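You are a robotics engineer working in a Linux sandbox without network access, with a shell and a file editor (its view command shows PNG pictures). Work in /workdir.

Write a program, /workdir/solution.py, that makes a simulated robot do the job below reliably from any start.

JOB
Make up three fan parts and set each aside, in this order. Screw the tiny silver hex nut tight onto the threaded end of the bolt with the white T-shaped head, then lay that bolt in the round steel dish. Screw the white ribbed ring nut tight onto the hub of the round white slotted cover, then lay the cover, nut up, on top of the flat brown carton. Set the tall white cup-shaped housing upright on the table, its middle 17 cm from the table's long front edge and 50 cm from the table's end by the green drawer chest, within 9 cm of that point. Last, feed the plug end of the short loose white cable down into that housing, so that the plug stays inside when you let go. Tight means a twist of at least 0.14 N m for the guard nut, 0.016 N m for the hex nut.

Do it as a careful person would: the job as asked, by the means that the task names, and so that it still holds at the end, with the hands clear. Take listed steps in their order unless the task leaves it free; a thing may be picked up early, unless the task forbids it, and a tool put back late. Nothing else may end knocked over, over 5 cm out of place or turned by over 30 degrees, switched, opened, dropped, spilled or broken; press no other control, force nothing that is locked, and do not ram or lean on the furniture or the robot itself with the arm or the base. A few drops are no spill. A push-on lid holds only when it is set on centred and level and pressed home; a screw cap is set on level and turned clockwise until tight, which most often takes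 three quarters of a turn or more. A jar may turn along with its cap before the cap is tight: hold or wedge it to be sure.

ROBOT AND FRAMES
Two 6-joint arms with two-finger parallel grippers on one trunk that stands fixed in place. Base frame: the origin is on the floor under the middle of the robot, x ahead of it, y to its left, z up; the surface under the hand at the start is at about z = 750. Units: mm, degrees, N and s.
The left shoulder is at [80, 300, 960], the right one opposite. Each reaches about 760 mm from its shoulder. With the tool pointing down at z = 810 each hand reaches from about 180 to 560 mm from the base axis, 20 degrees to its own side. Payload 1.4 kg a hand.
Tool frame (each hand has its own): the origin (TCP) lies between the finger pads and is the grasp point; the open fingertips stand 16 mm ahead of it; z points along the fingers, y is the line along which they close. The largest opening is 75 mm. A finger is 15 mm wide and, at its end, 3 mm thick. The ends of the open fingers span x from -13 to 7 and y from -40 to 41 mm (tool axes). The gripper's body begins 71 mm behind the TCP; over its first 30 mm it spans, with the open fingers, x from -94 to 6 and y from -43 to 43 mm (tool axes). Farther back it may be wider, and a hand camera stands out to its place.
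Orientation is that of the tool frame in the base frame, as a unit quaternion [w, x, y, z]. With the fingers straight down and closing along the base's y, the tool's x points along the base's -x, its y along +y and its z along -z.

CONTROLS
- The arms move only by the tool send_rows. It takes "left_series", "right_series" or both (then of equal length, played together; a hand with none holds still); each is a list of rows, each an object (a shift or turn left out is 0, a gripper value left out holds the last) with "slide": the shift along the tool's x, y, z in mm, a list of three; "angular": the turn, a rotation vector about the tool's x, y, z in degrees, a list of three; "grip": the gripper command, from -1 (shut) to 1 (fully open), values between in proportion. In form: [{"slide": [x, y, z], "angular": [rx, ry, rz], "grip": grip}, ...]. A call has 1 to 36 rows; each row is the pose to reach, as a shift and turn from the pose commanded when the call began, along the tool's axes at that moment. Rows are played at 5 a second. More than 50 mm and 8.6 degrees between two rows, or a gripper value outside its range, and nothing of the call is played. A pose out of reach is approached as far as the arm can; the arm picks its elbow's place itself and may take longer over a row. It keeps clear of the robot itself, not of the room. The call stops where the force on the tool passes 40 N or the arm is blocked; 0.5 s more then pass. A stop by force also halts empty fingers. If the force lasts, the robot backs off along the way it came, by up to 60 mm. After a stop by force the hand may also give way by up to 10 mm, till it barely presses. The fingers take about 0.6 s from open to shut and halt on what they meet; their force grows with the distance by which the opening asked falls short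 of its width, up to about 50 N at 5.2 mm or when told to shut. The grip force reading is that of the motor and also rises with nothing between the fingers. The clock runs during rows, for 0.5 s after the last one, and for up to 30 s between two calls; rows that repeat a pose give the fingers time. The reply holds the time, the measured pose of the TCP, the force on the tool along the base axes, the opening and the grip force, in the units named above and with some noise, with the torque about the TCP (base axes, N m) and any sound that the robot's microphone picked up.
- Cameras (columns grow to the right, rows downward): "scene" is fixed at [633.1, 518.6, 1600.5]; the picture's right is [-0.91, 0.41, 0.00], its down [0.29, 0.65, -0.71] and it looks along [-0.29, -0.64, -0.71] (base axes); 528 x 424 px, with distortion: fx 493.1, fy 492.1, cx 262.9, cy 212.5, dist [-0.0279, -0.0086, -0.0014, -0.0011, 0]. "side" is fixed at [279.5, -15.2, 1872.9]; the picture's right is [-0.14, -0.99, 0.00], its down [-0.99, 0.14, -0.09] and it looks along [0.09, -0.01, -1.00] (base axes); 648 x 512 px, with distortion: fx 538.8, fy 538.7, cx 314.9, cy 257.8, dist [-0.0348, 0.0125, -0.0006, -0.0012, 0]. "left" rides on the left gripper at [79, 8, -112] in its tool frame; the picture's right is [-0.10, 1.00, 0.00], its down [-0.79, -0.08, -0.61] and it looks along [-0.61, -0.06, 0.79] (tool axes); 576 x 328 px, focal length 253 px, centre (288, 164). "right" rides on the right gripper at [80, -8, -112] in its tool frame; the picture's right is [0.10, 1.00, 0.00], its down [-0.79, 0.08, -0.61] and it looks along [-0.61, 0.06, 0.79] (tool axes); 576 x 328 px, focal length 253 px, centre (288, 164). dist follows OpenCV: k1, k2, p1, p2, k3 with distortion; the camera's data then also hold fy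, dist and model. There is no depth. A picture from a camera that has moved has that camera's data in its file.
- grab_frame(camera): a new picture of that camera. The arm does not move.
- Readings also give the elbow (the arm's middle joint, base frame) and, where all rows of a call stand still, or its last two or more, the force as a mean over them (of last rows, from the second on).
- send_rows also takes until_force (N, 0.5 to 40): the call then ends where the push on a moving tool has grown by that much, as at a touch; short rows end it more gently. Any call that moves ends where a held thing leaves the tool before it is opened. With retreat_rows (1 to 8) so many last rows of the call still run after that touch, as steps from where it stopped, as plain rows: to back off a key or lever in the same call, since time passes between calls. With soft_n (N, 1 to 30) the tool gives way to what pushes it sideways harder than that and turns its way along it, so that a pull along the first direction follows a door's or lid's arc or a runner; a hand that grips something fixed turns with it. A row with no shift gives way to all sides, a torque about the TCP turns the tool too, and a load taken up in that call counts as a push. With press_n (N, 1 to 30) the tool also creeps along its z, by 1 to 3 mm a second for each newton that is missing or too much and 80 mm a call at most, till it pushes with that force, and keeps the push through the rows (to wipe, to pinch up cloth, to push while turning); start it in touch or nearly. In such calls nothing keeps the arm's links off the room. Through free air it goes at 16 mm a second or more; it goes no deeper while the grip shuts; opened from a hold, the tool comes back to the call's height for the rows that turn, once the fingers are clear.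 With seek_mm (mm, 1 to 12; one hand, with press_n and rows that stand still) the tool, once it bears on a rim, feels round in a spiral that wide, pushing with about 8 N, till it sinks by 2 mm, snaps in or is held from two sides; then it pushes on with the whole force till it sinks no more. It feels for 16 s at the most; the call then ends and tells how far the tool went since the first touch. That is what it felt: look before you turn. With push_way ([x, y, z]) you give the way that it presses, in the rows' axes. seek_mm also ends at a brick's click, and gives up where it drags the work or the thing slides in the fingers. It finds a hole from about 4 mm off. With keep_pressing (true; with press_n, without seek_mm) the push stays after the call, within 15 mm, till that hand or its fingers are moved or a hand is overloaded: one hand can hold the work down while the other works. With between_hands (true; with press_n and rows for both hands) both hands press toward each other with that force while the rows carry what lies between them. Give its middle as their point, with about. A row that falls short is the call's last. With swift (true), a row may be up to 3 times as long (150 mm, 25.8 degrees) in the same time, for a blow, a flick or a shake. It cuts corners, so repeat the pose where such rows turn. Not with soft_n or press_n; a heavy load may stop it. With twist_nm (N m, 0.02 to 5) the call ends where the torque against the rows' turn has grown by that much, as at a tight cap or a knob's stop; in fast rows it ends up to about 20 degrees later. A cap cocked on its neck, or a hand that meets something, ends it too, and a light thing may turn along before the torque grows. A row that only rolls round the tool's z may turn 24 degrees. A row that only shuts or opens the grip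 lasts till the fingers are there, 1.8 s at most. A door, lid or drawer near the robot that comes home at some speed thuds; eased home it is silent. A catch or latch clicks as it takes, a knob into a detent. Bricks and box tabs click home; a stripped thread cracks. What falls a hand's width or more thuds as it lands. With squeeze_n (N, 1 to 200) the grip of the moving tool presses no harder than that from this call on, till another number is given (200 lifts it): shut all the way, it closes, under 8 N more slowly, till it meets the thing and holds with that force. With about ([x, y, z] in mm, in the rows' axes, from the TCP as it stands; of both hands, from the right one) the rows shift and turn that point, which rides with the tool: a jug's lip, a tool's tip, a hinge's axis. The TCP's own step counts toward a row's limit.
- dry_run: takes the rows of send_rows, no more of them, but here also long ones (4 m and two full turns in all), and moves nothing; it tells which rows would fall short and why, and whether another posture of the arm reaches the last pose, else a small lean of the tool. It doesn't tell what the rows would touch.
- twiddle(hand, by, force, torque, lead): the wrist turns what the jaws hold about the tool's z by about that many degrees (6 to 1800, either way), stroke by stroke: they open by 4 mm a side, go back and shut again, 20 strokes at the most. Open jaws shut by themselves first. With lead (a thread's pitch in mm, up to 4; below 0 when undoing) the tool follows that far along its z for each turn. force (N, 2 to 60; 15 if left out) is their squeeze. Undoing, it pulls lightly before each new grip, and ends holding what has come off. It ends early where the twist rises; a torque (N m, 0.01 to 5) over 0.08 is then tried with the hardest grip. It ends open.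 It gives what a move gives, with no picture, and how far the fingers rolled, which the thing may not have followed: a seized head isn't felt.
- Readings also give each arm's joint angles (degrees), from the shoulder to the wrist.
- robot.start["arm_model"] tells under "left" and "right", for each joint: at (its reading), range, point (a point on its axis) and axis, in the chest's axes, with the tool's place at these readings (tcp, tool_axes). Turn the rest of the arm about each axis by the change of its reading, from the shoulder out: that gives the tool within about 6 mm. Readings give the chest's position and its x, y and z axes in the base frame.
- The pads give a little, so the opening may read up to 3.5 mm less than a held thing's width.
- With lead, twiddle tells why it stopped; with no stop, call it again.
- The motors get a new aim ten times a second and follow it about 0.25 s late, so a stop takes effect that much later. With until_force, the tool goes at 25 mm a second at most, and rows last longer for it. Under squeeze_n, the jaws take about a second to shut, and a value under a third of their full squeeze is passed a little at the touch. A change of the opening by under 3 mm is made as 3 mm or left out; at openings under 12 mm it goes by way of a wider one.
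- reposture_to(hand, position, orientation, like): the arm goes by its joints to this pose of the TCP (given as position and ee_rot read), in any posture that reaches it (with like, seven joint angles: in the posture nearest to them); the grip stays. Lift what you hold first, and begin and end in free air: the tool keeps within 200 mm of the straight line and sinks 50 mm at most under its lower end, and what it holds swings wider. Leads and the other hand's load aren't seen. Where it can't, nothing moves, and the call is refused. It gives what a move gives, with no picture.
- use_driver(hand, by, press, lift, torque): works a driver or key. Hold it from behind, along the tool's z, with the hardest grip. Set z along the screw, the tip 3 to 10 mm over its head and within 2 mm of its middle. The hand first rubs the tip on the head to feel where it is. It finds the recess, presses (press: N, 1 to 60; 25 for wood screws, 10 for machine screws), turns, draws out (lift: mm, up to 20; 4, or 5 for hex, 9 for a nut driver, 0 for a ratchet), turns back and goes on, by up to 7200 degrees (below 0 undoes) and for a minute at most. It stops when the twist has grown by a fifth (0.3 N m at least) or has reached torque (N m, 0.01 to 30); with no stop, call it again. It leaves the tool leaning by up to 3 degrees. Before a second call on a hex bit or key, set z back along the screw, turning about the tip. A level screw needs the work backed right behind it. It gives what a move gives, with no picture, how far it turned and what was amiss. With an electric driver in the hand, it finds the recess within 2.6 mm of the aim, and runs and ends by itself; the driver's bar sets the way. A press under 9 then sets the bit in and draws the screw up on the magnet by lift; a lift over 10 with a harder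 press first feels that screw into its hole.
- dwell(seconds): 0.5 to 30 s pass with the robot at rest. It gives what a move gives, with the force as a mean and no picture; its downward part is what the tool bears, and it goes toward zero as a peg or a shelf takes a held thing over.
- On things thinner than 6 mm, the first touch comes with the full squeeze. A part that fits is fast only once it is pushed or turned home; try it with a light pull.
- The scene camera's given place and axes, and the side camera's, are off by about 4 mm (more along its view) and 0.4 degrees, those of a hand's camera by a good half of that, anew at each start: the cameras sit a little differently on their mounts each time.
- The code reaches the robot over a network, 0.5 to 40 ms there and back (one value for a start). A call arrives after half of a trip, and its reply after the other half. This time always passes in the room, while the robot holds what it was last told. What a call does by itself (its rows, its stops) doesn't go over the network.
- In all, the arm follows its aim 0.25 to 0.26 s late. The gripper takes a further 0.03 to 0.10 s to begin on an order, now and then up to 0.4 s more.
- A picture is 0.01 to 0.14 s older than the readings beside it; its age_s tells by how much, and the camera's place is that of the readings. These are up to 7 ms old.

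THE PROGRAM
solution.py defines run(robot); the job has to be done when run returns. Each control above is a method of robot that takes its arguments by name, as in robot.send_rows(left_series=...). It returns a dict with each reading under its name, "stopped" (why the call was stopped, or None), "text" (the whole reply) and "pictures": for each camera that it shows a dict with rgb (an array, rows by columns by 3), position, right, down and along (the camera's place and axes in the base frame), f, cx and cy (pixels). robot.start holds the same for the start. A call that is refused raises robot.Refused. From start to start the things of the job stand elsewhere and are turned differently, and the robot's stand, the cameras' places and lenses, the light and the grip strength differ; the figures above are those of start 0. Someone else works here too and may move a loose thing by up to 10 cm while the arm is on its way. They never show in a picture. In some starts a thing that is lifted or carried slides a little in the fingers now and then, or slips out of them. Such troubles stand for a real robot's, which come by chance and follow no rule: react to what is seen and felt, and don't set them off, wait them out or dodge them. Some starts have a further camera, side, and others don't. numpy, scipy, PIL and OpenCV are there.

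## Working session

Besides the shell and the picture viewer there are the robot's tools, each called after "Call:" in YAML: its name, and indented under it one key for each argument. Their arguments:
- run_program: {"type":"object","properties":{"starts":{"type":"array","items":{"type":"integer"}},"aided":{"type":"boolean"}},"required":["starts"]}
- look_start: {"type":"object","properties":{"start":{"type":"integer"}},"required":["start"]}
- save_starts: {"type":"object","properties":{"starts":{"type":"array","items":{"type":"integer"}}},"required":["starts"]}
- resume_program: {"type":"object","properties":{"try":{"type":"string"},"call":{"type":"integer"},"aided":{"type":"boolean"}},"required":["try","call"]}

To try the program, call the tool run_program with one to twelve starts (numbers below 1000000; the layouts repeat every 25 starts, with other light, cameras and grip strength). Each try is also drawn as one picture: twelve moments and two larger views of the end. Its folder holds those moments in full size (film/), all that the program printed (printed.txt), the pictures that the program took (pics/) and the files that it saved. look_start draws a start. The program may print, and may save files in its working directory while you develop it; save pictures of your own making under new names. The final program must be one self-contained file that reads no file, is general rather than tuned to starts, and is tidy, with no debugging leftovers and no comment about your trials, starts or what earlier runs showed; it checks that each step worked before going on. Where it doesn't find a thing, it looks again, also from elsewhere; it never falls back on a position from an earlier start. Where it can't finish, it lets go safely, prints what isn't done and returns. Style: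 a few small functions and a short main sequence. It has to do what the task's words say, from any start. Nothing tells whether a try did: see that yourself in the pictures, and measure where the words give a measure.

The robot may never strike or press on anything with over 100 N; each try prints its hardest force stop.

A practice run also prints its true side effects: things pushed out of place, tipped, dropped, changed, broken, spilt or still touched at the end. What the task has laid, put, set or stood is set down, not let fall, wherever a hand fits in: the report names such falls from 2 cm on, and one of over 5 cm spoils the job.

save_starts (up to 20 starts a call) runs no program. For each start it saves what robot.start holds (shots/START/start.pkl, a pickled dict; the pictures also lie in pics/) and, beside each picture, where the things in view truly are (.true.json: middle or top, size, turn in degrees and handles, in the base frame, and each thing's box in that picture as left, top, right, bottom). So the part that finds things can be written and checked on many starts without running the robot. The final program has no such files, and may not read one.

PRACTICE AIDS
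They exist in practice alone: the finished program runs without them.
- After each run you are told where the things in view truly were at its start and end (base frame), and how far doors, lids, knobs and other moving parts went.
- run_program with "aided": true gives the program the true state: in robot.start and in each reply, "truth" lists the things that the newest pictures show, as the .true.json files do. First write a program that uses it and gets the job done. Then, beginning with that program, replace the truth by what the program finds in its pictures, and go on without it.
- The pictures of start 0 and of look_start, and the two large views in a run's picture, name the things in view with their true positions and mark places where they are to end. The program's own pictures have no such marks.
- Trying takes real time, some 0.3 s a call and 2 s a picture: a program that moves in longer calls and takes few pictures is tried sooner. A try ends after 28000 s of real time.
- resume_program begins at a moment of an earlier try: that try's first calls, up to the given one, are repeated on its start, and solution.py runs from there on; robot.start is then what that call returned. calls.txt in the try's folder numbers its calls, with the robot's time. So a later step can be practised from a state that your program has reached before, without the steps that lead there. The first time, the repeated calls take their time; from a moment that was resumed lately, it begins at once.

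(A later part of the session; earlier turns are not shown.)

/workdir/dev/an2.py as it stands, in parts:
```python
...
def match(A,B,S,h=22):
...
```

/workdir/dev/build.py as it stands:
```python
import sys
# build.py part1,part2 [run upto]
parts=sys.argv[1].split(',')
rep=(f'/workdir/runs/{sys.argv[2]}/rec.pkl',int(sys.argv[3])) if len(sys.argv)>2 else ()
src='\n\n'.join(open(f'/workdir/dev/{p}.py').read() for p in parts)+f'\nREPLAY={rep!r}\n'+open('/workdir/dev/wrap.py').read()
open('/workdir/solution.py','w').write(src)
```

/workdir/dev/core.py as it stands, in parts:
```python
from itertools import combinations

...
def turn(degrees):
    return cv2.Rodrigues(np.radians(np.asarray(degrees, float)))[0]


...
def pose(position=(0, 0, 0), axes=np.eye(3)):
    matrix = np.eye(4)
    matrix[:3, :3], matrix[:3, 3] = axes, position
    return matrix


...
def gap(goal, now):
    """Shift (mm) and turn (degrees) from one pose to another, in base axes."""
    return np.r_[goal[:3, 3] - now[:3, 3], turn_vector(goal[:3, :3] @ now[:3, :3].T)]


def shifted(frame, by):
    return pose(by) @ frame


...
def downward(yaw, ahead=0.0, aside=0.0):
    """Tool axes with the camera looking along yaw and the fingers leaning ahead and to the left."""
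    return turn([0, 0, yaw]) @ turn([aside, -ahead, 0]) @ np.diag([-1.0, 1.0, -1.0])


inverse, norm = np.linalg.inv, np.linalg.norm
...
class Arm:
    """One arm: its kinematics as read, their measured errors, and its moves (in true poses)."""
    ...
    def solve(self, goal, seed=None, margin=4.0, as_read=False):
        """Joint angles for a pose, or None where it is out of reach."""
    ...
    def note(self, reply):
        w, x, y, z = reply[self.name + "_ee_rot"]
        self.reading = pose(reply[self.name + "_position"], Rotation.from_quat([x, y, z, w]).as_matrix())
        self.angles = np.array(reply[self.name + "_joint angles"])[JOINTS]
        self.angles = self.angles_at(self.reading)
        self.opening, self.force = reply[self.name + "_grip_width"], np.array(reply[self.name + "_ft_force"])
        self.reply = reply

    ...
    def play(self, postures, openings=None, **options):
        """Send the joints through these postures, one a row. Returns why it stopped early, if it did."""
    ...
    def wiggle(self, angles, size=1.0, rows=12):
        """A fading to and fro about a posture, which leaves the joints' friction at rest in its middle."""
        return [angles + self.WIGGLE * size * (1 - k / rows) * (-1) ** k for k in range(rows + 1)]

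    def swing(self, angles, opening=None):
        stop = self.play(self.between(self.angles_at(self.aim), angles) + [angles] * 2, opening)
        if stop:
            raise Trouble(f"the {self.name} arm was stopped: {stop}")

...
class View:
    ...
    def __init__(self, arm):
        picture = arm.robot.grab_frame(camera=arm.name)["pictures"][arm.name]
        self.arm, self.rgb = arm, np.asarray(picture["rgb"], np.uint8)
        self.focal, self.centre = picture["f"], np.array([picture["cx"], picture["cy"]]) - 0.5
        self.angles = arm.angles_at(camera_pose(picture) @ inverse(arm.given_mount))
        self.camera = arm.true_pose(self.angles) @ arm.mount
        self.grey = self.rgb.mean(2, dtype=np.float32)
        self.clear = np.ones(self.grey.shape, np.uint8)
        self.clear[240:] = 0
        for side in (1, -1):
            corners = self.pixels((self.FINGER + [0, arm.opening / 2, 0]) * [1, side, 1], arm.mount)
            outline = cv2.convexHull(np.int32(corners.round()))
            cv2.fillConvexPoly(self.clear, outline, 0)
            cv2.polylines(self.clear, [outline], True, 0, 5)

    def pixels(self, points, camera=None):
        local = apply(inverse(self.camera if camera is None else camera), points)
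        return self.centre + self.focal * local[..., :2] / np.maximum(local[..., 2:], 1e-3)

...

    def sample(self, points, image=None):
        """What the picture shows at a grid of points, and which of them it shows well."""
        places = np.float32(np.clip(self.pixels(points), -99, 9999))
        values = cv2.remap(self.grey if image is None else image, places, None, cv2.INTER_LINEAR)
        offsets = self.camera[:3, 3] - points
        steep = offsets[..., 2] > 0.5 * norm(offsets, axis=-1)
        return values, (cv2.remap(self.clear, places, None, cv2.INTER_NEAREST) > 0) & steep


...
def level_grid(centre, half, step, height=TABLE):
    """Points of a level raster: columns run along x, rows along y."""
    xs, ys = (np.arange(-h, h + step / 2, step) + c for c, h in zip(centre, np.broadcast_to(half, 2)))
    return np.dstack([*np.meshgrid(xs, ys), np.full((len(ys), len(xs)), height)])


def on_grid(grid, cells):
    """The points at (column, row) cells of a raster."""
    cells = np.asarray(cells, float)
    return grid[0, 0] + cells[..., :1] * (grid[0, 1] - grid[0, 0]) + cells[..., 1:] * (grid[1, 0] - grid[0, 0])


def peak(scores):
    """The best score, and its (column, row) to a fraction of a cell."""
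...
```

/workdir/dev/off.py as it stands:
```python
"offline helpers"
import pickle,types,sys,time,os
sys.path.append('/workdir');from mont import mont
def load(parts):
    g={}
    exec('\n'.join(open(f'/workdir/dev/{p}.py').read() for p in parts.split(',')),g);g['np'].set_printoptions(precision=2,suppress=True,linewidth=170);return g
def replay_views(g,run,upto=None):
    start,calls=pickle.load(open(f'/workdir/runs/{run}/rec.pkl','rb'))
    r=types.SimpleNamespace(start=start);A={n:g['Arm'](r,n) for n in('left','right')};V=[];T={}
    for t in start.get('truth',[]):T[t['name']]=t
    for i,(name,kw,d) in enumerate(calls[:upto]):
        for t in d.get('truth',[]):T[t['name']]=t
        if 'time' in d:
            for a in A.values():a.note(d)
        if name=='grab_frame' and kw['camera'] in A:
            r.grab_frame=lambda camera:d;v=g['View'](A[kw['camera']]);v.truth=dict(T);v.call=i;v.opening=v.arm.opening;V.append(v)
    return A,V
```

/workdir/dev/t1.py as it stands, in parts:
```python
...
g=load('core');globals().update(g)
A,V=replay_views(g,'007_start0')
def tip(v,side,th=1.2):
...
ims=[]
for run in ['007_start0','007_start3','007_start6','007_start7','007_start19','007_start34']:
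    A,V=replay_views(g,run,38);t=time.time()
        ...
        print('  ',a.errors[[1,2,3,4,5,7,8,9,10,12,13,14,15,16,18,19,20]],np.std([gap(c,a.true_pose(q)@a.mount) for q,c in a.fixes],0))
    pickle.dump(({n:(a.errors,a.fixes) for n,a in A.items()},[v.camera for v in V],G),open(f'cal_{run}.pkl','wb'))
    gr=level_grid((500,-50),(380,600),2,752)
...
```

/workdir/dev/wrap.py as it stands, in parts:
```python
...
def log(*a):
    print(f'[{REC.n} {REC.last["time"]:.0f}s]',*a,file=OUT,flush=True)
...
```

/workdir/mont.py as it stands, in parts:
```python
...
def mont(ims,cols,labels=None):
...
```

View /workdir/start0/pics/000_side.png

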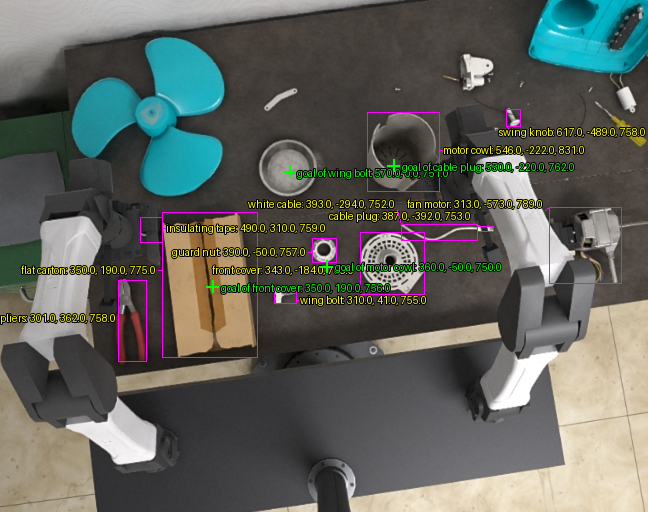

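View /workdir/v/a.png

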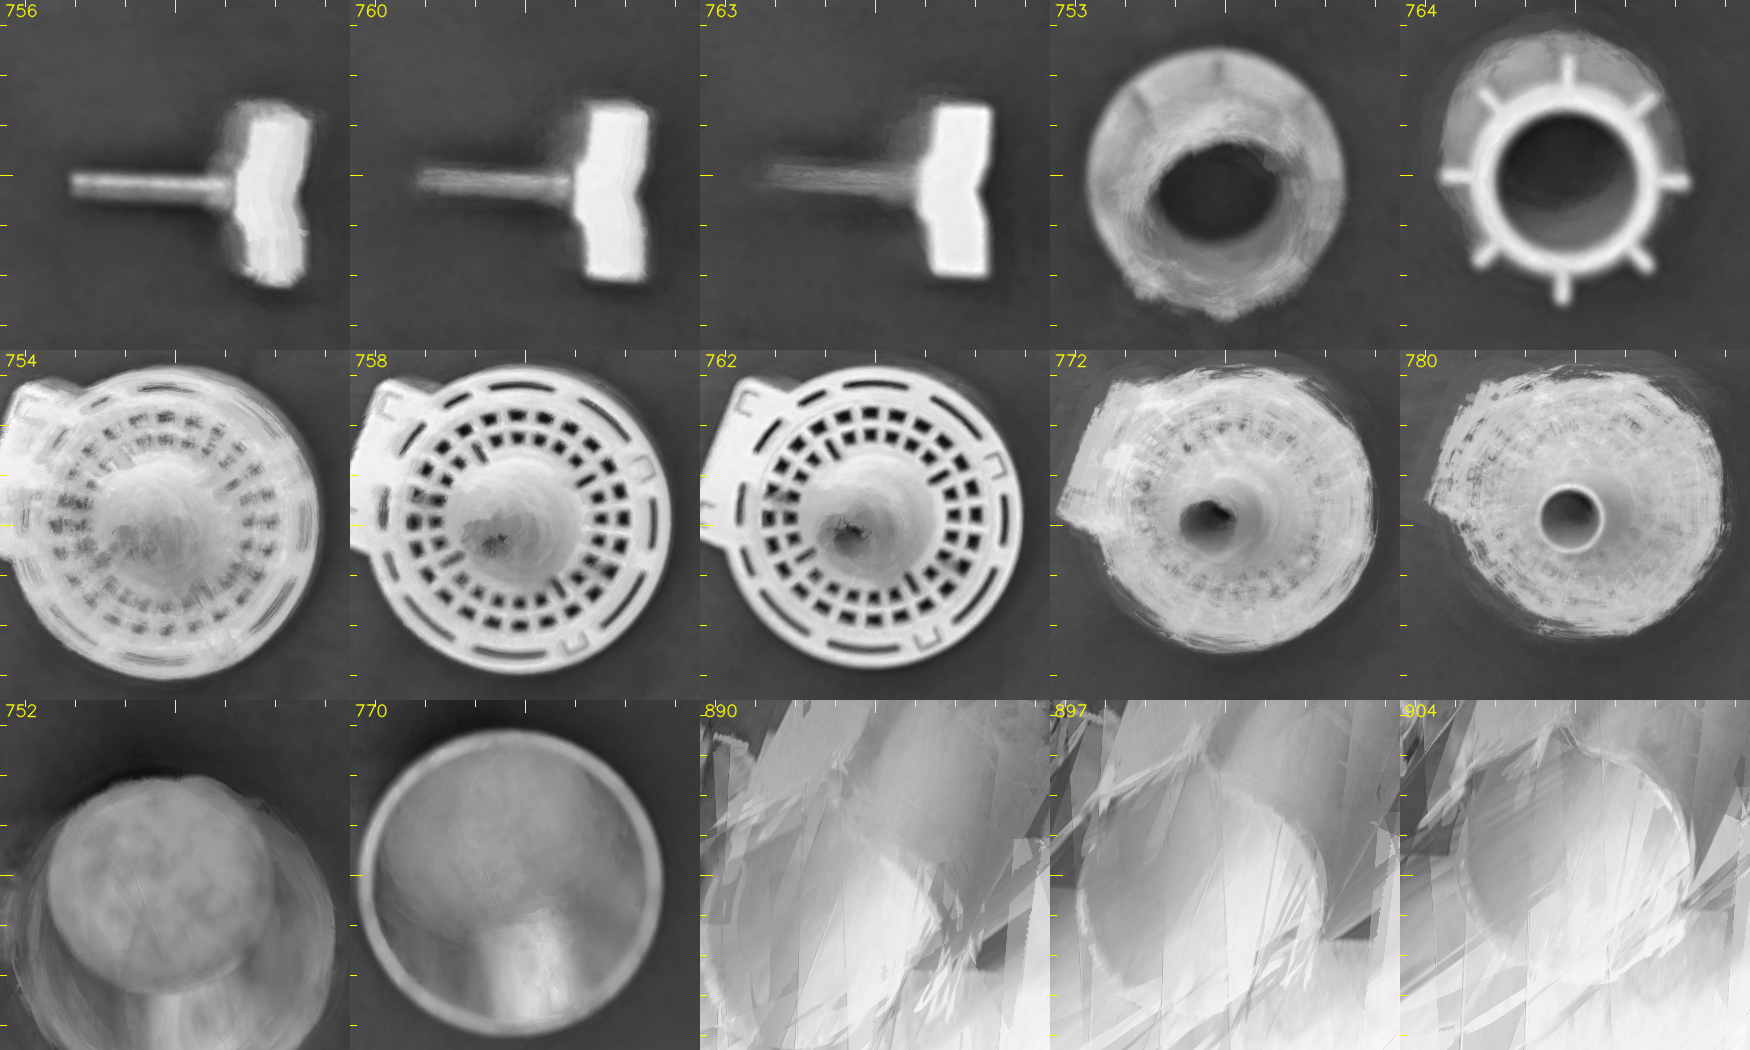

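```bash
cd /workdir; python3 -c "
import json
d=json.load(open('shots/0/pics/'+[f for f in __import__('os').listdir('shots/0/pics') if 'side' in f and 'true' in f][0]))
for t in (d if isinstance(d,list) else d.get('things',d)): print(t)
" | cut -c1-330; ls shots/0 shots/0/pics
```

```text
{'name': 'wing bolt', 'centre': [310.0, 41.0, 755.0], 'size': [33.0, 12.0, 43.0], 'yaw': 0.0, 'tilt': 96, 'foot_top_z': [747.0, 763.0], 'box': [274, 287, 296, 303]}
{'name': 'steel screw dish', 'top': [570.0, 0.0, 751.0], 'size': [64.0, 64.0], 'yaw': -90.0}
{'name': 'front cover', 'centre': [343.0, -184.0, 765.0], 'size': [129.0, 119.0, 30.0], 'yaw': -136.0, 'tilt': 0, 'foot_top_z': [750.0, 780.0], 'box': [360, 232, 424, 294]}
{'name': 'flat carton', 'centre': [350.0, 190.0, 775.0], 'size': [270.0, 150.0, 50.0], 'yaw': 0.0, 'tilt': 0, 'foot_top_z': [750.0, 800.0], 'box': [162, 212, 257, 357]}
{'name': 'motor cowl', 'centre': [546.0, -222.0, 831.0], 'size': [126.0, 119.0, 162.0], 'yaw': -150.0, 'tilt': 0, 'foot_top_z': [750.0, 911.0], 'box': [367, 112, 439, 191]}
{'name': "table's front leaf", 'top': [310.0, -30.0, 750.0], 'size': [420.0, 230.0], 'yaw': -90.0}
{'name': 'cable plug', 'centre': [387.0, -392.0, 753.0], 'size': [33.0, 11.0, 6.0], 'yaw': 80.0, 'tilt': 0, 'foot_top_z': [750.0, 756.0], 'box': [477, 226, 493, 231]}
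{'name': 'white cable', 'centre': [393.0, -294.0, 752.0], 'corners': [[420.0, -219.0, 752.0], [420.0, -219.0, 752.0], [390.0, -377.0, 752.0], [390.0, -377.0, 752.0]], 'top_z': 752.0, 'box': [401, 224, 477, 240]}
{'name': 'insulating tape', 'centre': [490.0, 310.0, 759.0], 'size': [62.0, 62.0, 19.0], 'yaw': -90.0, 'tilt': 0, 'foot_top_z': [750.0, 769.0], 'box': [140, 217, 162, 242]}
{'name': 'pliers', 'centre': [301.0, 362.0, 758.0], 'size': [173.0, 40.0, 16.0], 'yaw': 0.0, 'tilt': 1, 'foot_top_z': [748.0, 767.0], 'handles': [[261.0, 370.0, 757.0]], 'box': [118, 280, 146, 361]}
{'name': 'paint brush', 'centre': [560.0, 405.0, 757.0], 'size': [176.0, 41.0, 13.0], 'yaw': 7.0, 'tilt': 0, 'foot_top_z': [750.0, 763.0], 'handles': [[509.0, 399.0, 756.0]]}
{'name': 'crank wheel', 'centre': [309.0, -532.0, 785.0], 'moves': 'turns', 'axis': [1.0, 0.0, 0.0], 'pivot': [310.0, -531.0, 785.0], 'now': 0.0, 'shut_open': [0.0, 360.0]}
{'name': 'hex nut', 'centre': [310.0, -70.0, 753.0], 'size': [12.0, 11.0, 5.0], 'yaw': -90.0, 'tilt': 0, 'foot_top_z': [750.0, 755.0]}
{'name': 'guard nut', 'centre': [390.0, -50.0, 757.0], 'size': [47.0, 45.0, 14.0], 'yaw': -90.0, 'tilt': 0, 'foot_top_z': [750.0, 764.0], 'box': [312, 238, 336, 262]}
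{'name': 'fan motor', 'centre': [313.0, -573.0, 789.0], 'size': [144.0, 78.0, 152.0], 'yaw': -90.0, 'tilt': 90, 'foot_top_z': [750.0, 828.0], 'box': [549, 207, 621, 283]}
{'name': 'swing knob', 'centre': [617.0, -489.0, 758.0], 'size': [22.0, 22.0, 37.0], 'yaw': -113.0, 'tilt': 79, 'foot_top_z': [742.0, 774.0], 'box': [506, 109, 520, 126]}
shots/0:
pics
start.pkl

shots/0/pics:
000_left.json
000_left.png
000_left.true.json
000_right.json
000_right.png
000_right.true.json
000_scene.json
000_scene.png
000_scene.true.json
000_side.json
000_side.png
000_side.true.json
```

```bash
cd /workdir/dev; cat > e5.py <<'E'
def run(robot):
    L,R=Arm(robot,'left'),Arm(robot,'right')
    R.swing(R.solve(shifted(R.tool,[0,0,80])))
    q0=R.solve(pose([290,-120,950],downward(0)))
    R.swing(q0)
    q=q0.copy()
    for d,n in((1,14),(-1,22),(1,16)):
        for k in range(n):
            q=q+d*.1*np.array([1,1,-1,1,1,1])
            R.play([q]);log(q-q0,R.angles-q0,q-R.angles,R.force,np.array(R.reply['right_moment']))
    for k in range(4):
        R.note(robot.dwell(seconds=1));log('dwell',R.angles-q0)
    for size,rows in((1,12),(.7,6),(1,6),(.7,12),(1.5,12),(1,24)):
        for d in(1,-1):
            R.play([q0+d*2*np.array([1,1,-1,1,1,1])]*2)
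            R.play(R.wiggle(q0,size,rows));log('wig',size,rows,d,q0-R.angles,gap(R.aim,R.reading))
E
python3 build.py core,e5
```

```text
(no output)
```

Call:
run_program:
  starts: [0,3]
  aided: true

```text
start 0: the program ran to its end; ended at 94 s after 82 calls; force stops 0; side effects: none; picture: runs/008_start0/film.png
truly, at the start (base frame, mm): wing bolt middle [310.0, 41.0, 755.0], turned 0.0 degrees; steel screw dish top [570.0, 0.0, 751.0], turned -90.0 degrees; front cover middle [343.0, -184.0, 765.0], turned -136.0 degrees; flat carton middle [350.0, 190.0, 775.0], turned 0.0 degrees; motor cowl middle [546.0, -222.0, 831.0], turned -150.0 degrees; table's front leaf top [310.0, -30.0, 750.0], turned -90.0 degrees; cable plug middle [387.0, -392.0, 753.0], turned 80.0 degrees; white cable middle [393.0, -294.0, 752.0]; insulating tape middle [490.0, 310.0, 759.0], turned -90.0 degrees; pliers middle [301.0, 362.0, 758.0], turned 0.0 degrees; paint brush middle [560.0, 405.0, 757.0], turned 7.0 degrees; crank wheel middle [309.0, -532.0, 785.0], turned to 0.0 degrees (shut 0.0, open 360.0); hex nut middle [310.0, -70.0, 753.0], turned -90.0 degrees; guard nut middle [390.0, -50.0, 757.0], turned -90.0 degrees; fan motor middle [313.0, -573.0, 789.0], turned -90.0 degrees; swing knob middle [617.0, -489.0, 758.0], turned -113.0 degrees
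truly, at the end (base frame, mm): wing bolt middle [310.0, 41.0, 755.0], turned 0.0 degrees; steel screw dish top [570.0, 0.0, 751.0], turned -90.0 degrees; front cover middle [343.0, -184.0, 765.0], turned -136.0 degrees; flat carton middle [350.0, 190.0, 775.0], turned 0.0 degrees; motor cowl middle [546.0, -222.0, 831.0], turned -150.0 degrees; table's front leaf top [310.0, -30.0, 750.0], turned -90.0 degrees; cable plug middle [387.0, -392.0, 753.0], turned 80.0 degrees; insulating tape middle [490.0, 310.0, 759.0], turned -90.0 degrees; pliers middle [301.0, 362.0, 758.0], turned 0.0 degrees; hex nut middle [310.0, -70.0, 753.0], turned -90.0 degrees; guard nut middle [390.0, -50.0, 757.0], turned -90.0 degrees; paint brush middle [560.0, 405.0, 757.0], turned 7.0 degrees; white cable middle [393.0, -294.0, 752.0]; fan propeller middle [714.0, 248.0, 776.0], turned -50.0 degrees; steel screw dish middle [570.0, 0.0, 760.0], turned -90.0 degrees; crank wheel middle [309.0, -532.0, 785.0], turned to 0.0 degrees (shut 0.0, open 360.0)
truly, parts that move: crank wheel turns from 0 (shut) to 360 (open) degrees: 0 at the start, 0 to 0 on the way, 0 at the end

start 3: the program ran to its end; ended at 97 s after 82 calls; force stops 0; side effects: none; picture: runs/008_start3/film.png
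truly, at the start (base frame, mm): wing bolt middle [410.0, 141.0, 755.0], turned 0.0 degrees; steel screw dish top [670.0, 100.0, 751.0], turned -90.0 degrees; front cover middle [350.0, -72.0, 765.0], turned 107.0 degrees; flat carton middle [450.0, 290.0, 775.0], turned 0.0 degrees; motor cowl middle [646.0, -122.0, 831.0], turned -150.0 degrees; table's front leaf top [410.0, 70.0, 750.0], turned -90.0 degrees; cable plug middle [322.0, -183.0, 756.0], turned -132.0 degrees; crank wheel middle [409.0, -432.0, 785.0], turned to 0.0 degrees (shut 0.0, open 360.0); pliers middle [401.0, 462.0, 758.0], turned 0.0 degrees; fan motor middle [413.0, -473.0, 789.0], turned -90.0 degrees; white cable middle [261.0, -248.0, 720.0]; white motor lead middle [380.0, -504.0, 762.0]; yellow motor lead middle [378.0, -503.0, 758.0]; red motor lead middle [388.0, -506.0, 758.0]; blue motor lead middle [380.0, -509.0, 754.0]; insulating tape middle [590.0, 410.0, 759.0], turned -90.0 degrees
truly, at the end (base frame, mm): wing bolt middle [410.0, 141.0, 755.0], turned 0.0 degrees; steel screw dish top [670.0, 100.0, 751.0], turned -90.0 degrees; front cover middle [350.0, -72.0, 765.0], turned 107.0 degrees; flat carton middle [450.0, 290.0, 775.0], turned 0.0 degrees; motor cowl middle [646.0, -122.0, 831.0], turned -150.0 degrees; table's front leaf top [410.0, 70.0, 750.0], turned -90.0 degrees; cable plug middle [322.0, -183.0, 756.0], turned -132.0 degrees; pliers middle [401.0, 462.0, 758.0], turned 0.0 degrees; insulating tape middle [590.0, 410.0, 759.0], turned -90.0 degrees; white cable middle [261.0, -248.0, 720.0]; hex nut middle [410.0, 30.0, 753.0], turned -90.0 degrees; guard nut middle [490.0, 50.0, 757.0], turned -90.0 degrees; paint brush middle [660.0, 505.0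, 757.0], turned 7.0 degrees; crank wheel middle [409.0, -432.0, 785.0], turned to 0.0 degrees (shut 0.0, open 360.0); steel screw dish middle [670.0, 100.0, 760.0], turned -90.0 degrees; fan motor middle [413.0, -473.0, 789.0], turned -90.0 degrees
truly, parts that move: crank wheel turns from 0 (shut) to 360 (open) degrees: 0 at the start, 0 to 0 on the way, 0 at the end
```

```bash
cd /workdir; cat > dev/plot.py <<'E'
import cv2,numpy as np
def plot(series,w=520,h=300,title=''):
    "series: list of (x,y)"
    im=np.full((h,w,3),255,np.uint8)
    X=np.concatenate([np.asarray(s[0],float) for s in series]);Y=np.concatenate([np.asarray(s[1],float) for s in series])
    x0,x1,y0,y1=np.nanmin(X),np.nanmax(X)+1e-9,np.nanmin(Y),np.nanmax(Y)+1e-9
    cols=[(0,0,220),(0,150,0),(220,0,0),(0,140,220),(180,0,180),(150,150,0),(0,0,0)]
    for k,(x,y) in enumerate(series):
        p=np.int32(np.c_[50+(np.asarray(x)-x0)/(x1-x0)*(w-60),h-25-(np.asarray(y)-y0)/(y1-y0)*(h-50)])
        cv2.polylines(im,[p],False,cols[k%7],1,cv2.LINE_AA)
        for q in p: cv2.circle(im,tuple(int(a) for a in q),1,cols[k%7],-1)
    for t,o in((f'{y1:.2f}',(0,30)),(f'{y0:.2f}',(0,h-25)),(f'{x0:.2f}',(45,h-6)),(f'{x1:.2f}',(w-60,h-6)),(title,(70,14))): cv2.putText(im,t,o,0,.42,(0,0,0),1,cv2.LINE_AA)
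    return im
E
cd dev; cat > t2.py <<'E'
from off import *;from plot import plot
import re,numpy as np,cv2
ims=[]
D=[]
for s in(0,3):
    rows=[[np.array(m.split(),float) for m in re.findall(r'\[([-\d. e+]+)\]',l)] for l in open(f'../runs/008_start{s}/out.txt') if 'wig' not in l and 'dwell' not in l]
    D.append(rows)
for j in range(6):
    ims.append(plot([([r[0][j] for r in rows],[r[1][j] for r in rows]) for rows in D],title=f'J{j+1}'))
cv2.imwrite('../v/a.png',mont(ims,3))
E
python3 t2.py; grep -h -E 'wig|dwell' ../runs/008_start*/out.txt
```

```text
[55 42s] dwell [ 0.83  0.32 -0.32  0.45  0.66  0.71]
[56 43s] dwell [ 0.83  0.32 -0.32  0.45  0.66  0.71]
[57 45s] dwell [ 0.84  0.33 -0.34  0.45  0.66  0.73]
[58 46s] dwell [ 0.84  0.33 -0.34  0.45  0.66  0.73]
[60 50s] wig 1 12 1 [-0.15 -0.28  0.07  0.18 -0.25 -0.04] [-0.8  -0.6   1.3   0.23  0.11 -0.11]
[62 54s] wig 1 12 -1 [ 0.01  0.05  0.07 -0.19 -0.1   0.01] [ 0.2   0.5  -0.6   0.11 -0.    0.  ]
[64 57s] wig 0.7 6 1 [-0.21 -0.58  0.01  0.19 -0.16 -0.21] [-0.2  -1.    2.9   0.34 -0.23  0.  ]
[66 60s] wig 0.7 6 -1 [ 0.06  0.05 -0.11  0.32 -0.03  0.06] [-0.9  -0.1   0.4  -0.11  0.23  0.  ]
[68 62s] wig 1 6 1 [-0.3  -0.64  0.13 -0.1  -0.29 -0.07] [ 0.4  -0.6   2.6   0.57 -0.34 -0.23]
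[70 65s] wig 1 6 -1 [ 0.07  0.05 -0.02  0.16 -0.13  0.07] [-0.9   0.3  -0.    0.    0.23  0.  ]
[72 69s] wig 0.7 12 1 [ 0.02 -0.45  0.13 -0.15 -0.1   0.02] [-0.1   0.4   1.6   0.34 -0.34  0.  ]
[74 73s] wig 0.7 12 -1 [-0.05 -0.01 -0.2  -0.02 -0.13  0.06] [ 0.8   0.7   0.8   0.23 -0.11 -0.11]
[76 77s] wig 1.5 12 1 [-0.09 -0.15 -0.09  0.02 -0.13 -0.09] [ 0.4   0.1   1.1   0.23 -0.11  0.  ]
[78 81s] wig 1.5 12 -1 [-0.08 -0.24  0.14 -0.22 -0.07  0.03] [ 0.4  -0.    0.5   0.23 -0.23 -0.11]
[80 88s] wig 1 24 1 [ 0.03 -0.14  0.17  0.   -0.16  0.15] [-1.    0.2   0.1   0.11  0.11 -0.11]
[82 94s] wig 1 24 -1 [ 0.02 -0.21 -0.01 -0.13  0.09  0.25] [ 0.6   0.4   0.9   0.11 -0.34 -0.23]
[55 44s] dwell [ 0.62 -0.11  0.11 -0.01  0.41  0.39]
[56 45s] dwell [ 0.62 -0.11  0.11 -0.01  0.41  0.39]
[57 46s] dwell [ 0.63 -0.1   0.1  -0.    0.41  0.4 ]
[58 48s] dwell [ 0.64 -0.07  0.07  0.    0.41  0.29]
[60 52s] wig 1 12 1 [ 0.13 -0.17 -0.31  0.39  0.06  0.01] [-0.4   0.3   2.2   0.   -0.11  0.11]
[62 56s] wig 1 12 -1 [-0.18 -0.06 -0.07  0.26 -0.22 -0.41] [-0.4  -0.9   0.8   0.11  0.23  0.23]
[64 59s] wig 0.7 6 1 [-0.16 -0.32 -0.08  0.28 -0.19 -0.28] [-0.4  -0.8   2.1   0.23 -0.    0.11]
[66 62s] wig 0.7 6 -1 [ 0.09 -0.02  0.16  0.02  0.03  0.09] [-0.9  -0.1  -0.5  -0.11  0.11  0.  ]
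[68 65s] wig 1 6 1 [-0.08 -0.35 -0.03  0.22 -0.03  0.04] [-0.4  -0.6   1.9   0.11 -0.11 -0.11]
[70 68s] wig 1 6 -1 [-0.11 -0.15  0.32 -0.04 -0.22  0.01] [-1.1  -0.6  -0.4   0.11  0.23 -0.11]
[72 72s] wig 0.7 12 1 [ 0.06 -0.17 -0.18  0.13 -0.13  0.06] [-0.1   0.8   1.6   0.23 -0.11  0.  ]
[74 76s] wig 0.7 12 -1 [ 0.03  0.22 -0.34  0.12 -0.    0.03] [ 0.8  0.7  0.3  0.  -0.   0. ]
[76 80s] wig 1.5 12 1 [ 0.   -0.14 -0.13  0.1  -0.03 -0.11] [ 0.1   0.1   1.2   0.11 -0.11  0.11]
[78 84s] wig 1.5 12 -1 [-0.04 -0.1  -0.1   0.14 -0.1  -0.16] [-0.1  -0.1   1.    0.11 -0.    0.11]
[80 90s] wig 1 24 1 [ 0.05  0.19 -0.26  0.23  0.03 -0.07] [ 0.1   0.2   0.2  -0.11  0.11  0.11]
[82 97s] wig 1 24 -1 [-0.03 -0.09 -0.04 -0.02 -0.03 -0.03] [ 0.3   0.1   0.6   0.11 -0.11  0.  ]
```

View /workdir/v/a.png

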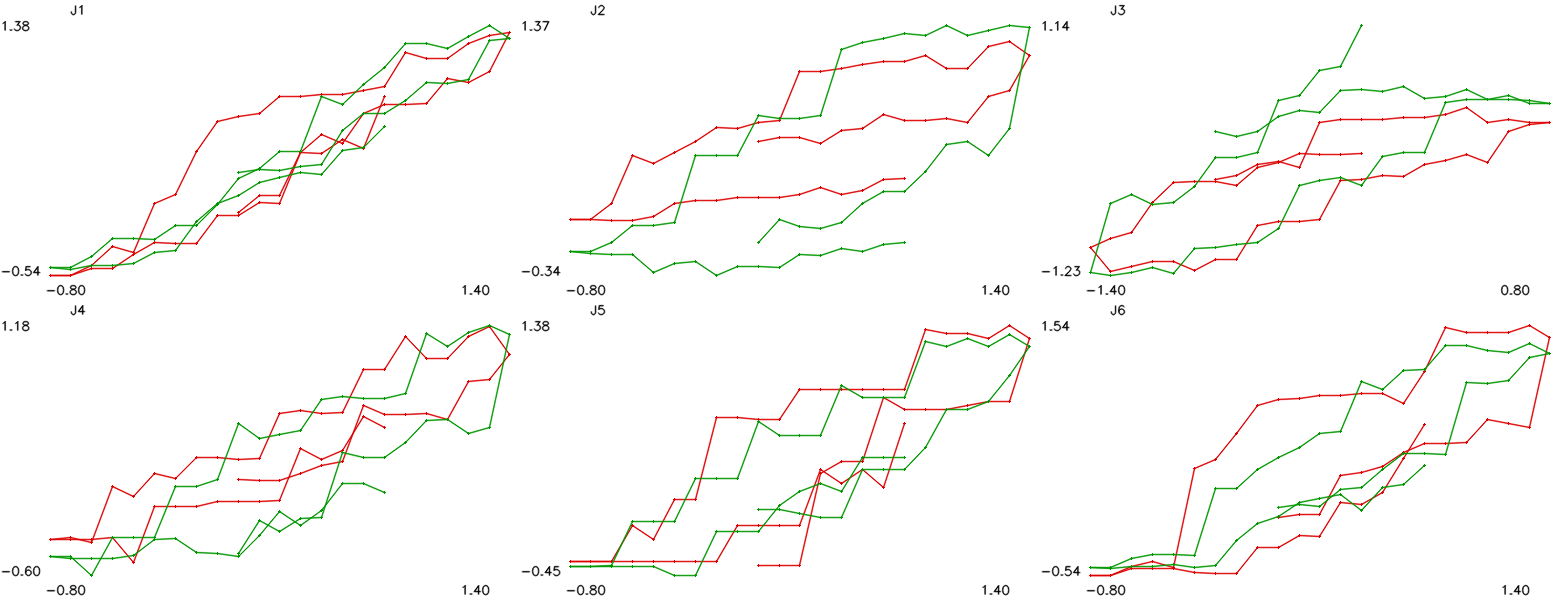

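```bash
cd /workdir/dev
cat > t3.py <<'E'
from off import *
g=load('core');globals().update(g)
ims=[]
for run in ['007_start0','007_start3','007_start19','007_start34']:
    A,V=replay_views(g,run,38)
    e,cams,G=pickle.load(open(f'cal_{run}.pkl','rb'))
    for v,c in zip(V,cams):v.camera=c
    print(run,[int(np.percentile(v.grey[:240],35)) for v in V],[int(np.percentile(v.grey[:240],99.5)) for v in V])
    ims+=[V[k].rgb[:,:,::-1] for k in(0,5,6)]
cv2.imwrite('../v/a.png',mont(ims,3))
E
python3 t3.py
```

```text
007_start0 [65, 64, 70, 70, 67, 74, 71, 63, 63, 52, 67, 70, 79, 62, 63, 64] [235, 244, 254, 246, 239, 235, 240, 232, 215, 233, 219, 253, 234, 226, 239, 199]
007_start3 [90, 88, 84, 86, 75, 79, 77, 74, 82, 59, 77, 91, 76, 63, 75, 85] [249, 253, 254, 235, 253, 244, 252, 240, 250, 226, 237, 254, 223, 218, 235, 237]
007_start19 [80, 72, 68, 80, 82, 81, 71, 67, 50, 44, 53, 60, 63, 53, 57, 59] [255, 236, 250, 244, 246, 245, 238, 240, 191, 175, 185, 198, 203, 196, 195, 192]
007_start34 [89, 85, 85, 96, 70, 77, 72, 77, 79, 64, 86, 86, 84, 74, 65, 94] [252, 252, 254, 252, 226, 246, 249, 247, 241, 236, 248, 238, 236, 239, 223, 249]
```

View /workdir/v/a.png

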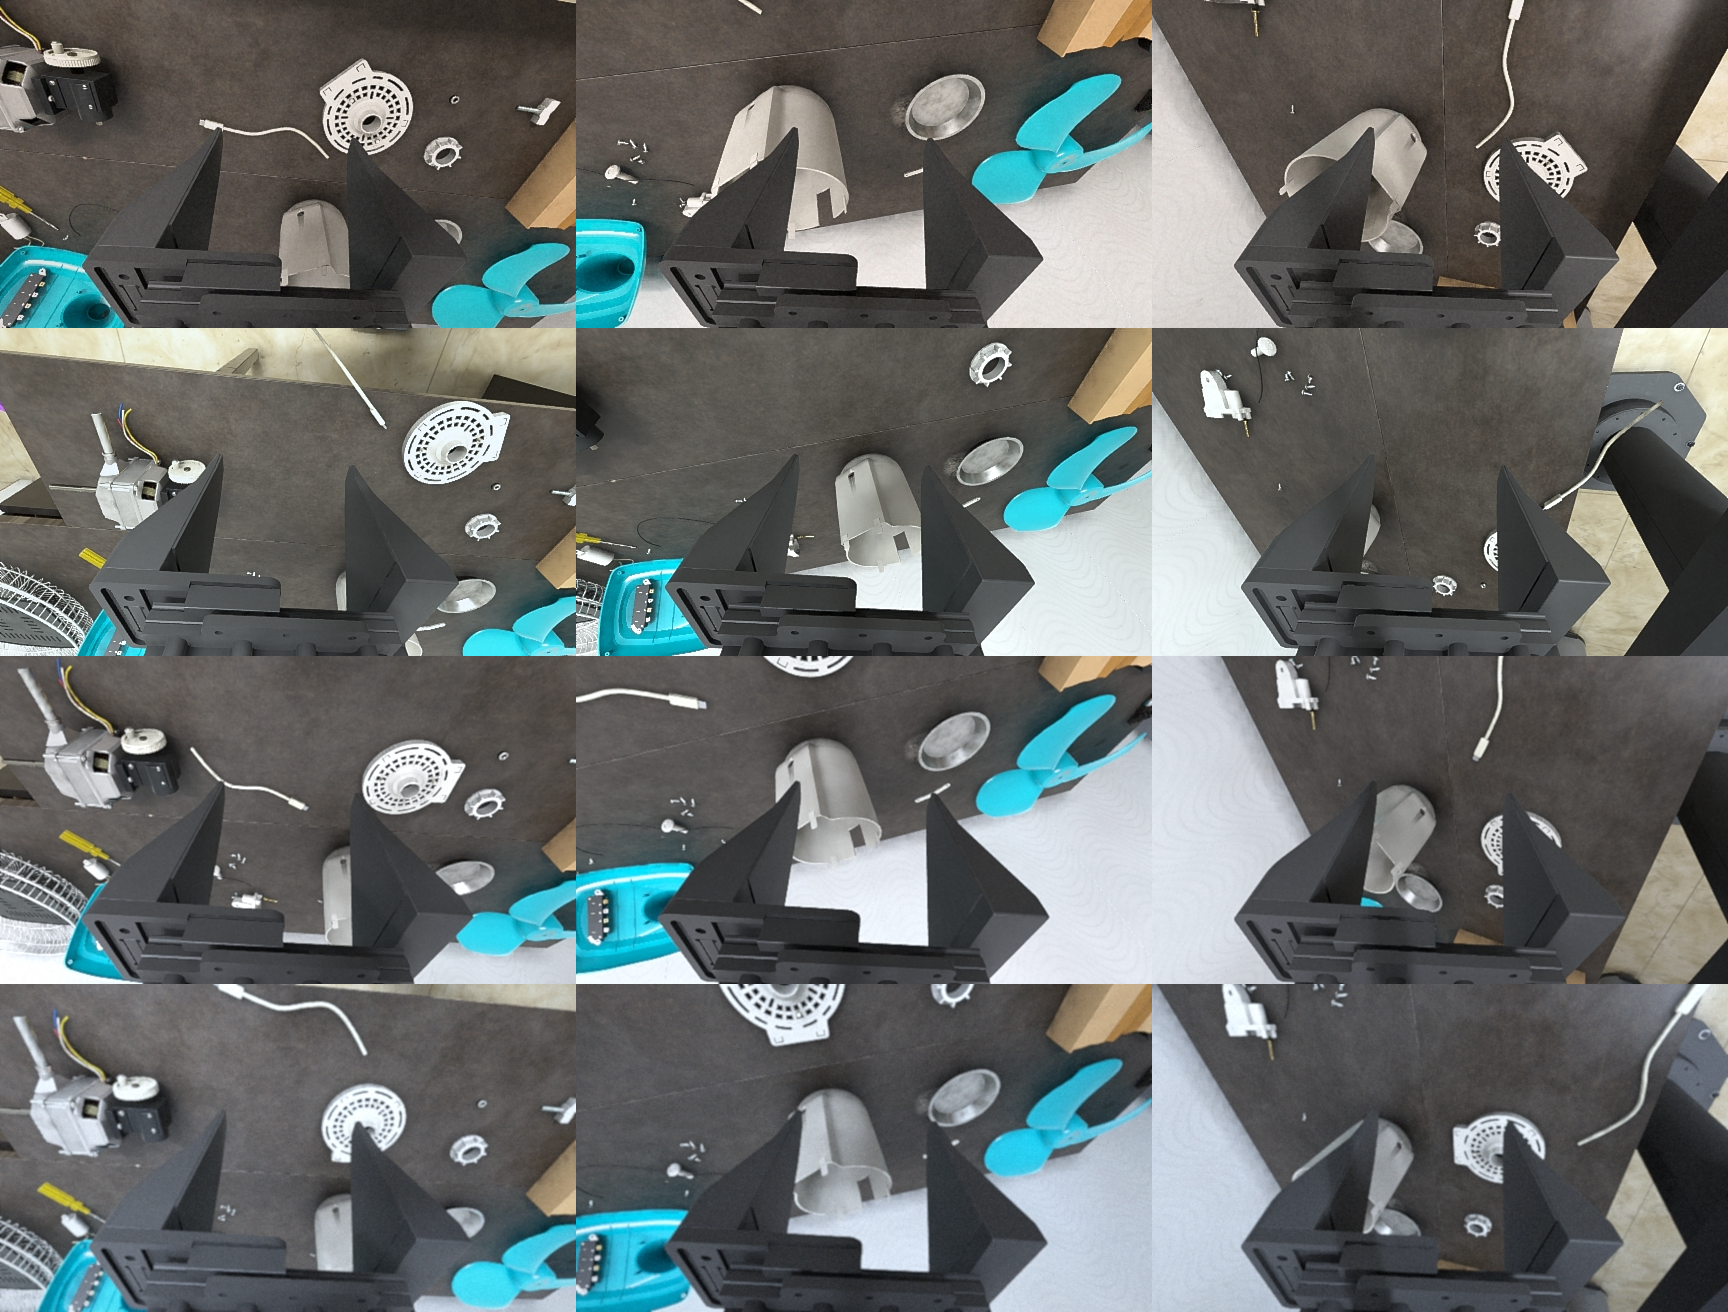

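```bash
cd /workdir/dev; python3 - <<'E'
s=open('core.py').read()
s=s.replace("""            cv2.polylines(self.clear, [outline], True, 0, 5)
""","""            cv2.polylines(self.clear, [outline], True, 0, 5)
        palest = np.float32(self.rgb.min(2))
        self.white = np.float32(np.clip((palest / np.percentile(palest[self.clear > 0], 30) - 1) / 2, 0, 1))
""")
s=s.replace('''    def sample(self, points, image=None):
        """What the picture shows at a grid of points, and which of them it shows well."""
        places = np.float32(np.clip(self.pixels(points), -99, 9999))
        values = cv2.remap(self.grey if image is None else image, places, None, cv2.INTER_LINEAR)
        offsets = self.camera[:3, 3] - points
        steep = offsets[..., 2] > 0.5 * norm(offsets, axis=-1)
''','''    def sample(self, points, image=None, steepness=0.5):
        """What the picture shows at a grid of points, and which of them it shows well."""
        places = np.float32(np.clip(self.pixels(points), -99, 9999))
        values = cv2.remap(self.white if image is None else image, places, None, cv2.INTER_LINEAR)
        offsets = self.camera[:3, 3] - points
        steep = offsets[..., 2] > steepness * norm(offsets, axis=-1)
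''')
open('core.py','w').write(s)
E
cat > see.py <<'E'
# ---------------------------------------------------------------- finding things

def band(value, low, high):
    return (low < value) & (value < high)


def bolt_shape(x, y, radius, angle):
    head = (abs(y) < 16.5) & band(x + 0.15 * abs(y), -4.5, 7.5)
    return np.maximum(head, 0.6 * ((abs(y) < 2.7) & band(x, 0, 37)))


def hex_nut_shape(x, y, radius, angle):
    return 0.8 * ((radius > 2.6) & (radius * np.cos(np.radians((angle + 30) % 60 - 30)) < 5))


def ring_nut_shape(x, y, radius, angle):
    ribs = band(radius, 13.5, 23.5) & (radius * abs(np.sin(np.radians((angle + 22.5) % 45 - 22.5))) < 1.2)
    return np.maximum(band(radius, 13.5, 18) | ribs, 0.5 * band(radius, 13.5, 23))


def cover_shape(x, y, radius, angle):
    slots = band(radius, 31.5, 36.5) | band(radius, 39.5, 44.5) | band(radius, 51.5, 54.5)
    return (radius < 59.5) * (1 - 0.55 * slots - 0.3 * (radius < 22))


def dish_shape(x, y, radius, angle):
    return 0.5 * (radius < 59) + 0.15 * band(radius, 55, 59)


Kind = namedtuple("Kind", "name shape height half step period least")
BOLT = Kind("bolt", bolt_shape, 757, 42, 1.0, 360, 0.6)
HEX_NUT = Kind("hex nut", hex_nut_shape, 753.5, 12, 0.5, 60, 0.55)
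RING_NUT = Kind("ring nut", ring_nut_shape, 761, 32, 1.0, 45, 0.6)
COVER = Kind("cover", cover_shape, 762, 70, 1.5, 1, 0.55)
DISH = Kind("dish", dish_shape, 768, 72, 2.0, 1, 0.6)

WORK_AREA = (500, -50), (330, 480)


def top_view(views, grid, image=lambda view: view.white, rank=0.5, steepness=0.5):
    """What most of the views show at the points of a raster, and how many show each."""
    samples = [view.sample(grid, image(view), steepness) for view in views]
    counts = np.sum([seen for _, seen in samples], 0)
    ordered = np.sort([np.where(seen, values, np.inf) for values, seen in samples], 0)
    middle = np.take_along_axis(ordered, np.int32(rank * np.maximum(counts - 1, 0) + 0.25)[None], 0)[0]
    return np.float32(np.where(counts > 0, middle, 0)), counts


def template(kind, yaw, step):
    cells = np.ceil(kind.half / step)
    fine = (np.arange(6 * cells + 3) - 3 * cells - 1) * step / 3
    x, y, _ = np.moveaxis(np.dstack([*np.meshgrid(fine, fine), np.zeros((len(fine),) * 2)]) @ turn([0, 0, yaw]), 2, 0)
    shade = np.float32(kind.shape(x, y, np.hypot(x, y), np.degrees(np.arctan2(y, x))))
    return cv2.GaussianBlur(shade, (0, 0), 2.1 / step)[1::3, 1::3].copy()


def best_match(kind, views, centre, half, step, yaws):
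    grid = level_grid(centre[:2], np.add(half, kind.half), step, kind.height)
    image, _ = top_view(views, grid)
    matches = []
    for yaw in yaws:
        pattern = template(kind, yaw, step)
        likeness = cv2.matchTemplate(image, pattern, cv2.TM_CCOEFF_NORMED)
        strength = cv2.matchTemplate(image, pattern, cv2.TM_CCOEFF) / (pattern.var() * pattern.size)
        score, cell = peak(likeness * np.clip(strength / 0.35, 0, 1))
        matches.append((score, yaw, on_grid(grid, cell + len(pattern) // 2)))
    return max(matches, key=lambda match: match[0])


def find(kind, views, centre=WORK_AREA[0], half=WORK_AREA[1]):
    """The pose of a thing that lies in this part of the table, or None."""
    _, yaw, place = best_match(kind, views, centre, half, kind.step, np.arange(0, kind.period, 10))
    score, yaw, place = best_match(kind, views, place, 4, kind.step / 2, yaw + np.arange(-9, 10, 1.5) * (kind.period > 1))
    log(kind.name, place, yaw, round(score, 2))  #DEV
    return pose(place, turn([0, 0, yaw])) if score > kind.least else None
E
sed -i 's/^from itertools import combinations/from collections import namedtuple\nfrom itertools import combinations/' core.py
cat >> off.py <<'E'
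def survey(g,run):
    A,V=replay_views(g,run,38)
    e,cams,G=pickle.load(open(f'/workdir/dev/cal_{run}.pkl','rb'))
    for v,c in zip(V,cams):v.camera=c
    return A,V
RUNS=['007_start0','007_start3','007_start6','007_start7','007_start19','007_start34']
E
sed -i "s/    g={}/    g={'log':print}/" off.py
cat > t4.py <<'E'
from off import *
g=load('core,see');globals().update(g)
ims=[]
for run in RUNS:
    A,V=survey(g,run);T=V[-1].truth;print(run)
    for k,n in((BOLT,'wing bolt'),(HEX_NUT,'hex nut'),(RING_NUT,'guard nut'),(COVER,'front cover'),(DISH,'steel screw dish')):
        t=time.time();find(k,V);print('      ',T[n].get('centre',T[n].get('top')),round(time.time()-t,1))
    gr=level_grid((520,-100),(250,300),3,860)
    im,c=top_view(V,gr,rank=.2,steepness=.2);im=cv2.cvtColor(np.uint8(im*255),8);im[...,0]=np.minimum(c*40,255)
    p=(np.array(T['motor cowl']['centre'][:2])-gr[0,0,:2])/3;cv2.circle(im,tuple(int(a) for a in p),20,(0,0,255))
    ims.append(cv2.resize(im,None,fx=1.6,fy=1.6))
cv2.imwrite('../v/a.png',mont(ims,6))
E
python3 t4.py
```

```text
007_start0
bolt [286.98  50.88 757.  ] 268.5 0.94
       [310.0, 41.0, 755.0] 1.7
hex nut [287.29 -72.05 753.5 ] -3.0 0.97
       [310.0, -70.0, 753.0] 3.5
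ring nut [365.82 -53.2  761.  ] 0.0 0.78
       [390.0, -50.0, 757.0] 1.0
cover [550.15  -3.75 762.  ] 0.0 0.83
       [343.0, -184.0, 765.0] 0.6
dish [544.64  -3.09 768.  ] 0.0 0.93
       [570.0, 0.0, 751.0] 0.3
007_start3
bolt [398.02 147.29 757.  ] 265.5 0.95
       [410.0, 141.0, 755.0] 1.6
hex nut [395.82  21.35 753.5 ] 57.5 0.91
       [410.0, 30.0, 753.0] 3.5
ring nut [475.61  39.01 761.  ] 0.0 0.77
       [490.0, 50.0, 757.0] 0.9
cover [334.07 -83.1  762.  ] 0.0 0.8
       [350.0, -72.0, 765.0] 0.5
dish [654.74  87.3  768.  ] 0.0 0.9
       [670.0, 100.0, 751.0] 0.3
007_start6
bolt [457.45   5.04 757.  ] 260.0 0.9
       [460.0, -9.0, 755.0] 1.5
hex nut [ 455.21 -119.8   753.5 ] 1.0 0.97
       [460.0, -120.0, 753.0] 3.4
ring nut [ 535.19 -100.87  761.  ] 0.0 0.75
       [540.0, -100.0, 757.0] 0.9
cover [ 706.41 -108.48  762.  ] 0.0 0.77
       [485.0, -273.0, 765.0] 0.5
dish [ 697.55 -108.92  768.  ] 0.0 0.87
       [705.0, -108.0, 751.0] 0.3
007_start7
bolt [295.71   3.71 757.  ] 271.5 0.84
       [310.0, -9.0, 755.0] 1.5
hex nut [ 296.32 -121.02  753.5 ] 56.0 0.97
       [310.0, -120.0, 753.0] 3.4
ring nut [ 375.69 -102.49  761.  ] 0.0 0.81
       [390.0, -100.0, 757.0] 0.8
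cover [560.64 -52.62 762.  ] 0.0 0.81
       [327.0, -238.0, 765.0] 0.5
dish [554.91 -53.16 768.  ] 0.0 0.9
       [570.0, -50.0, 751.0] 0.3
007_start19
bolt [379.8  104.24 757.  ] 265.5 0.94
       [360.0, 91.0, 755.0] 1.5
hex nut [378.94 -20.52 753.5 ] 8.5 0.94
       [360.0, -20.0, 753.0] 3.4
ring nut [458.68  -1.8  761.  ] 0.0 0.81
       [440.0, 0.0, 757.0] 0.8
cover [645.35  46.55 762.  ] 0.0 0.82
       [408.0, -130.0, 765.0] 0.5
dish [637.2   47.41 768.  ] 0.0 0.91
       [620.0, 50.0, 751.0] 0.3
007_start34
bolt [363.38 105.6  757.  ] 267.0 0.95
       [360.0, 91.0, 755.0] 1.5
hex nut [363.03 -18.97 753.5 ] 57.5 0.93
       [360.0, -20.0, 753.0] 3.4
ring nut [442.36  -0.26 761.  ] 0.0 0.76
       [440.0, 0.0, 757.0] 0.9
cover [628.05  46.95 762.  ] 0.0 0.83
       [410.0, -181.0, 765.0] 0.5
dish [620.18  48.9  768.  ] 0.0 0.91
       [620.0, 50.0, 751.0] 0.3
```

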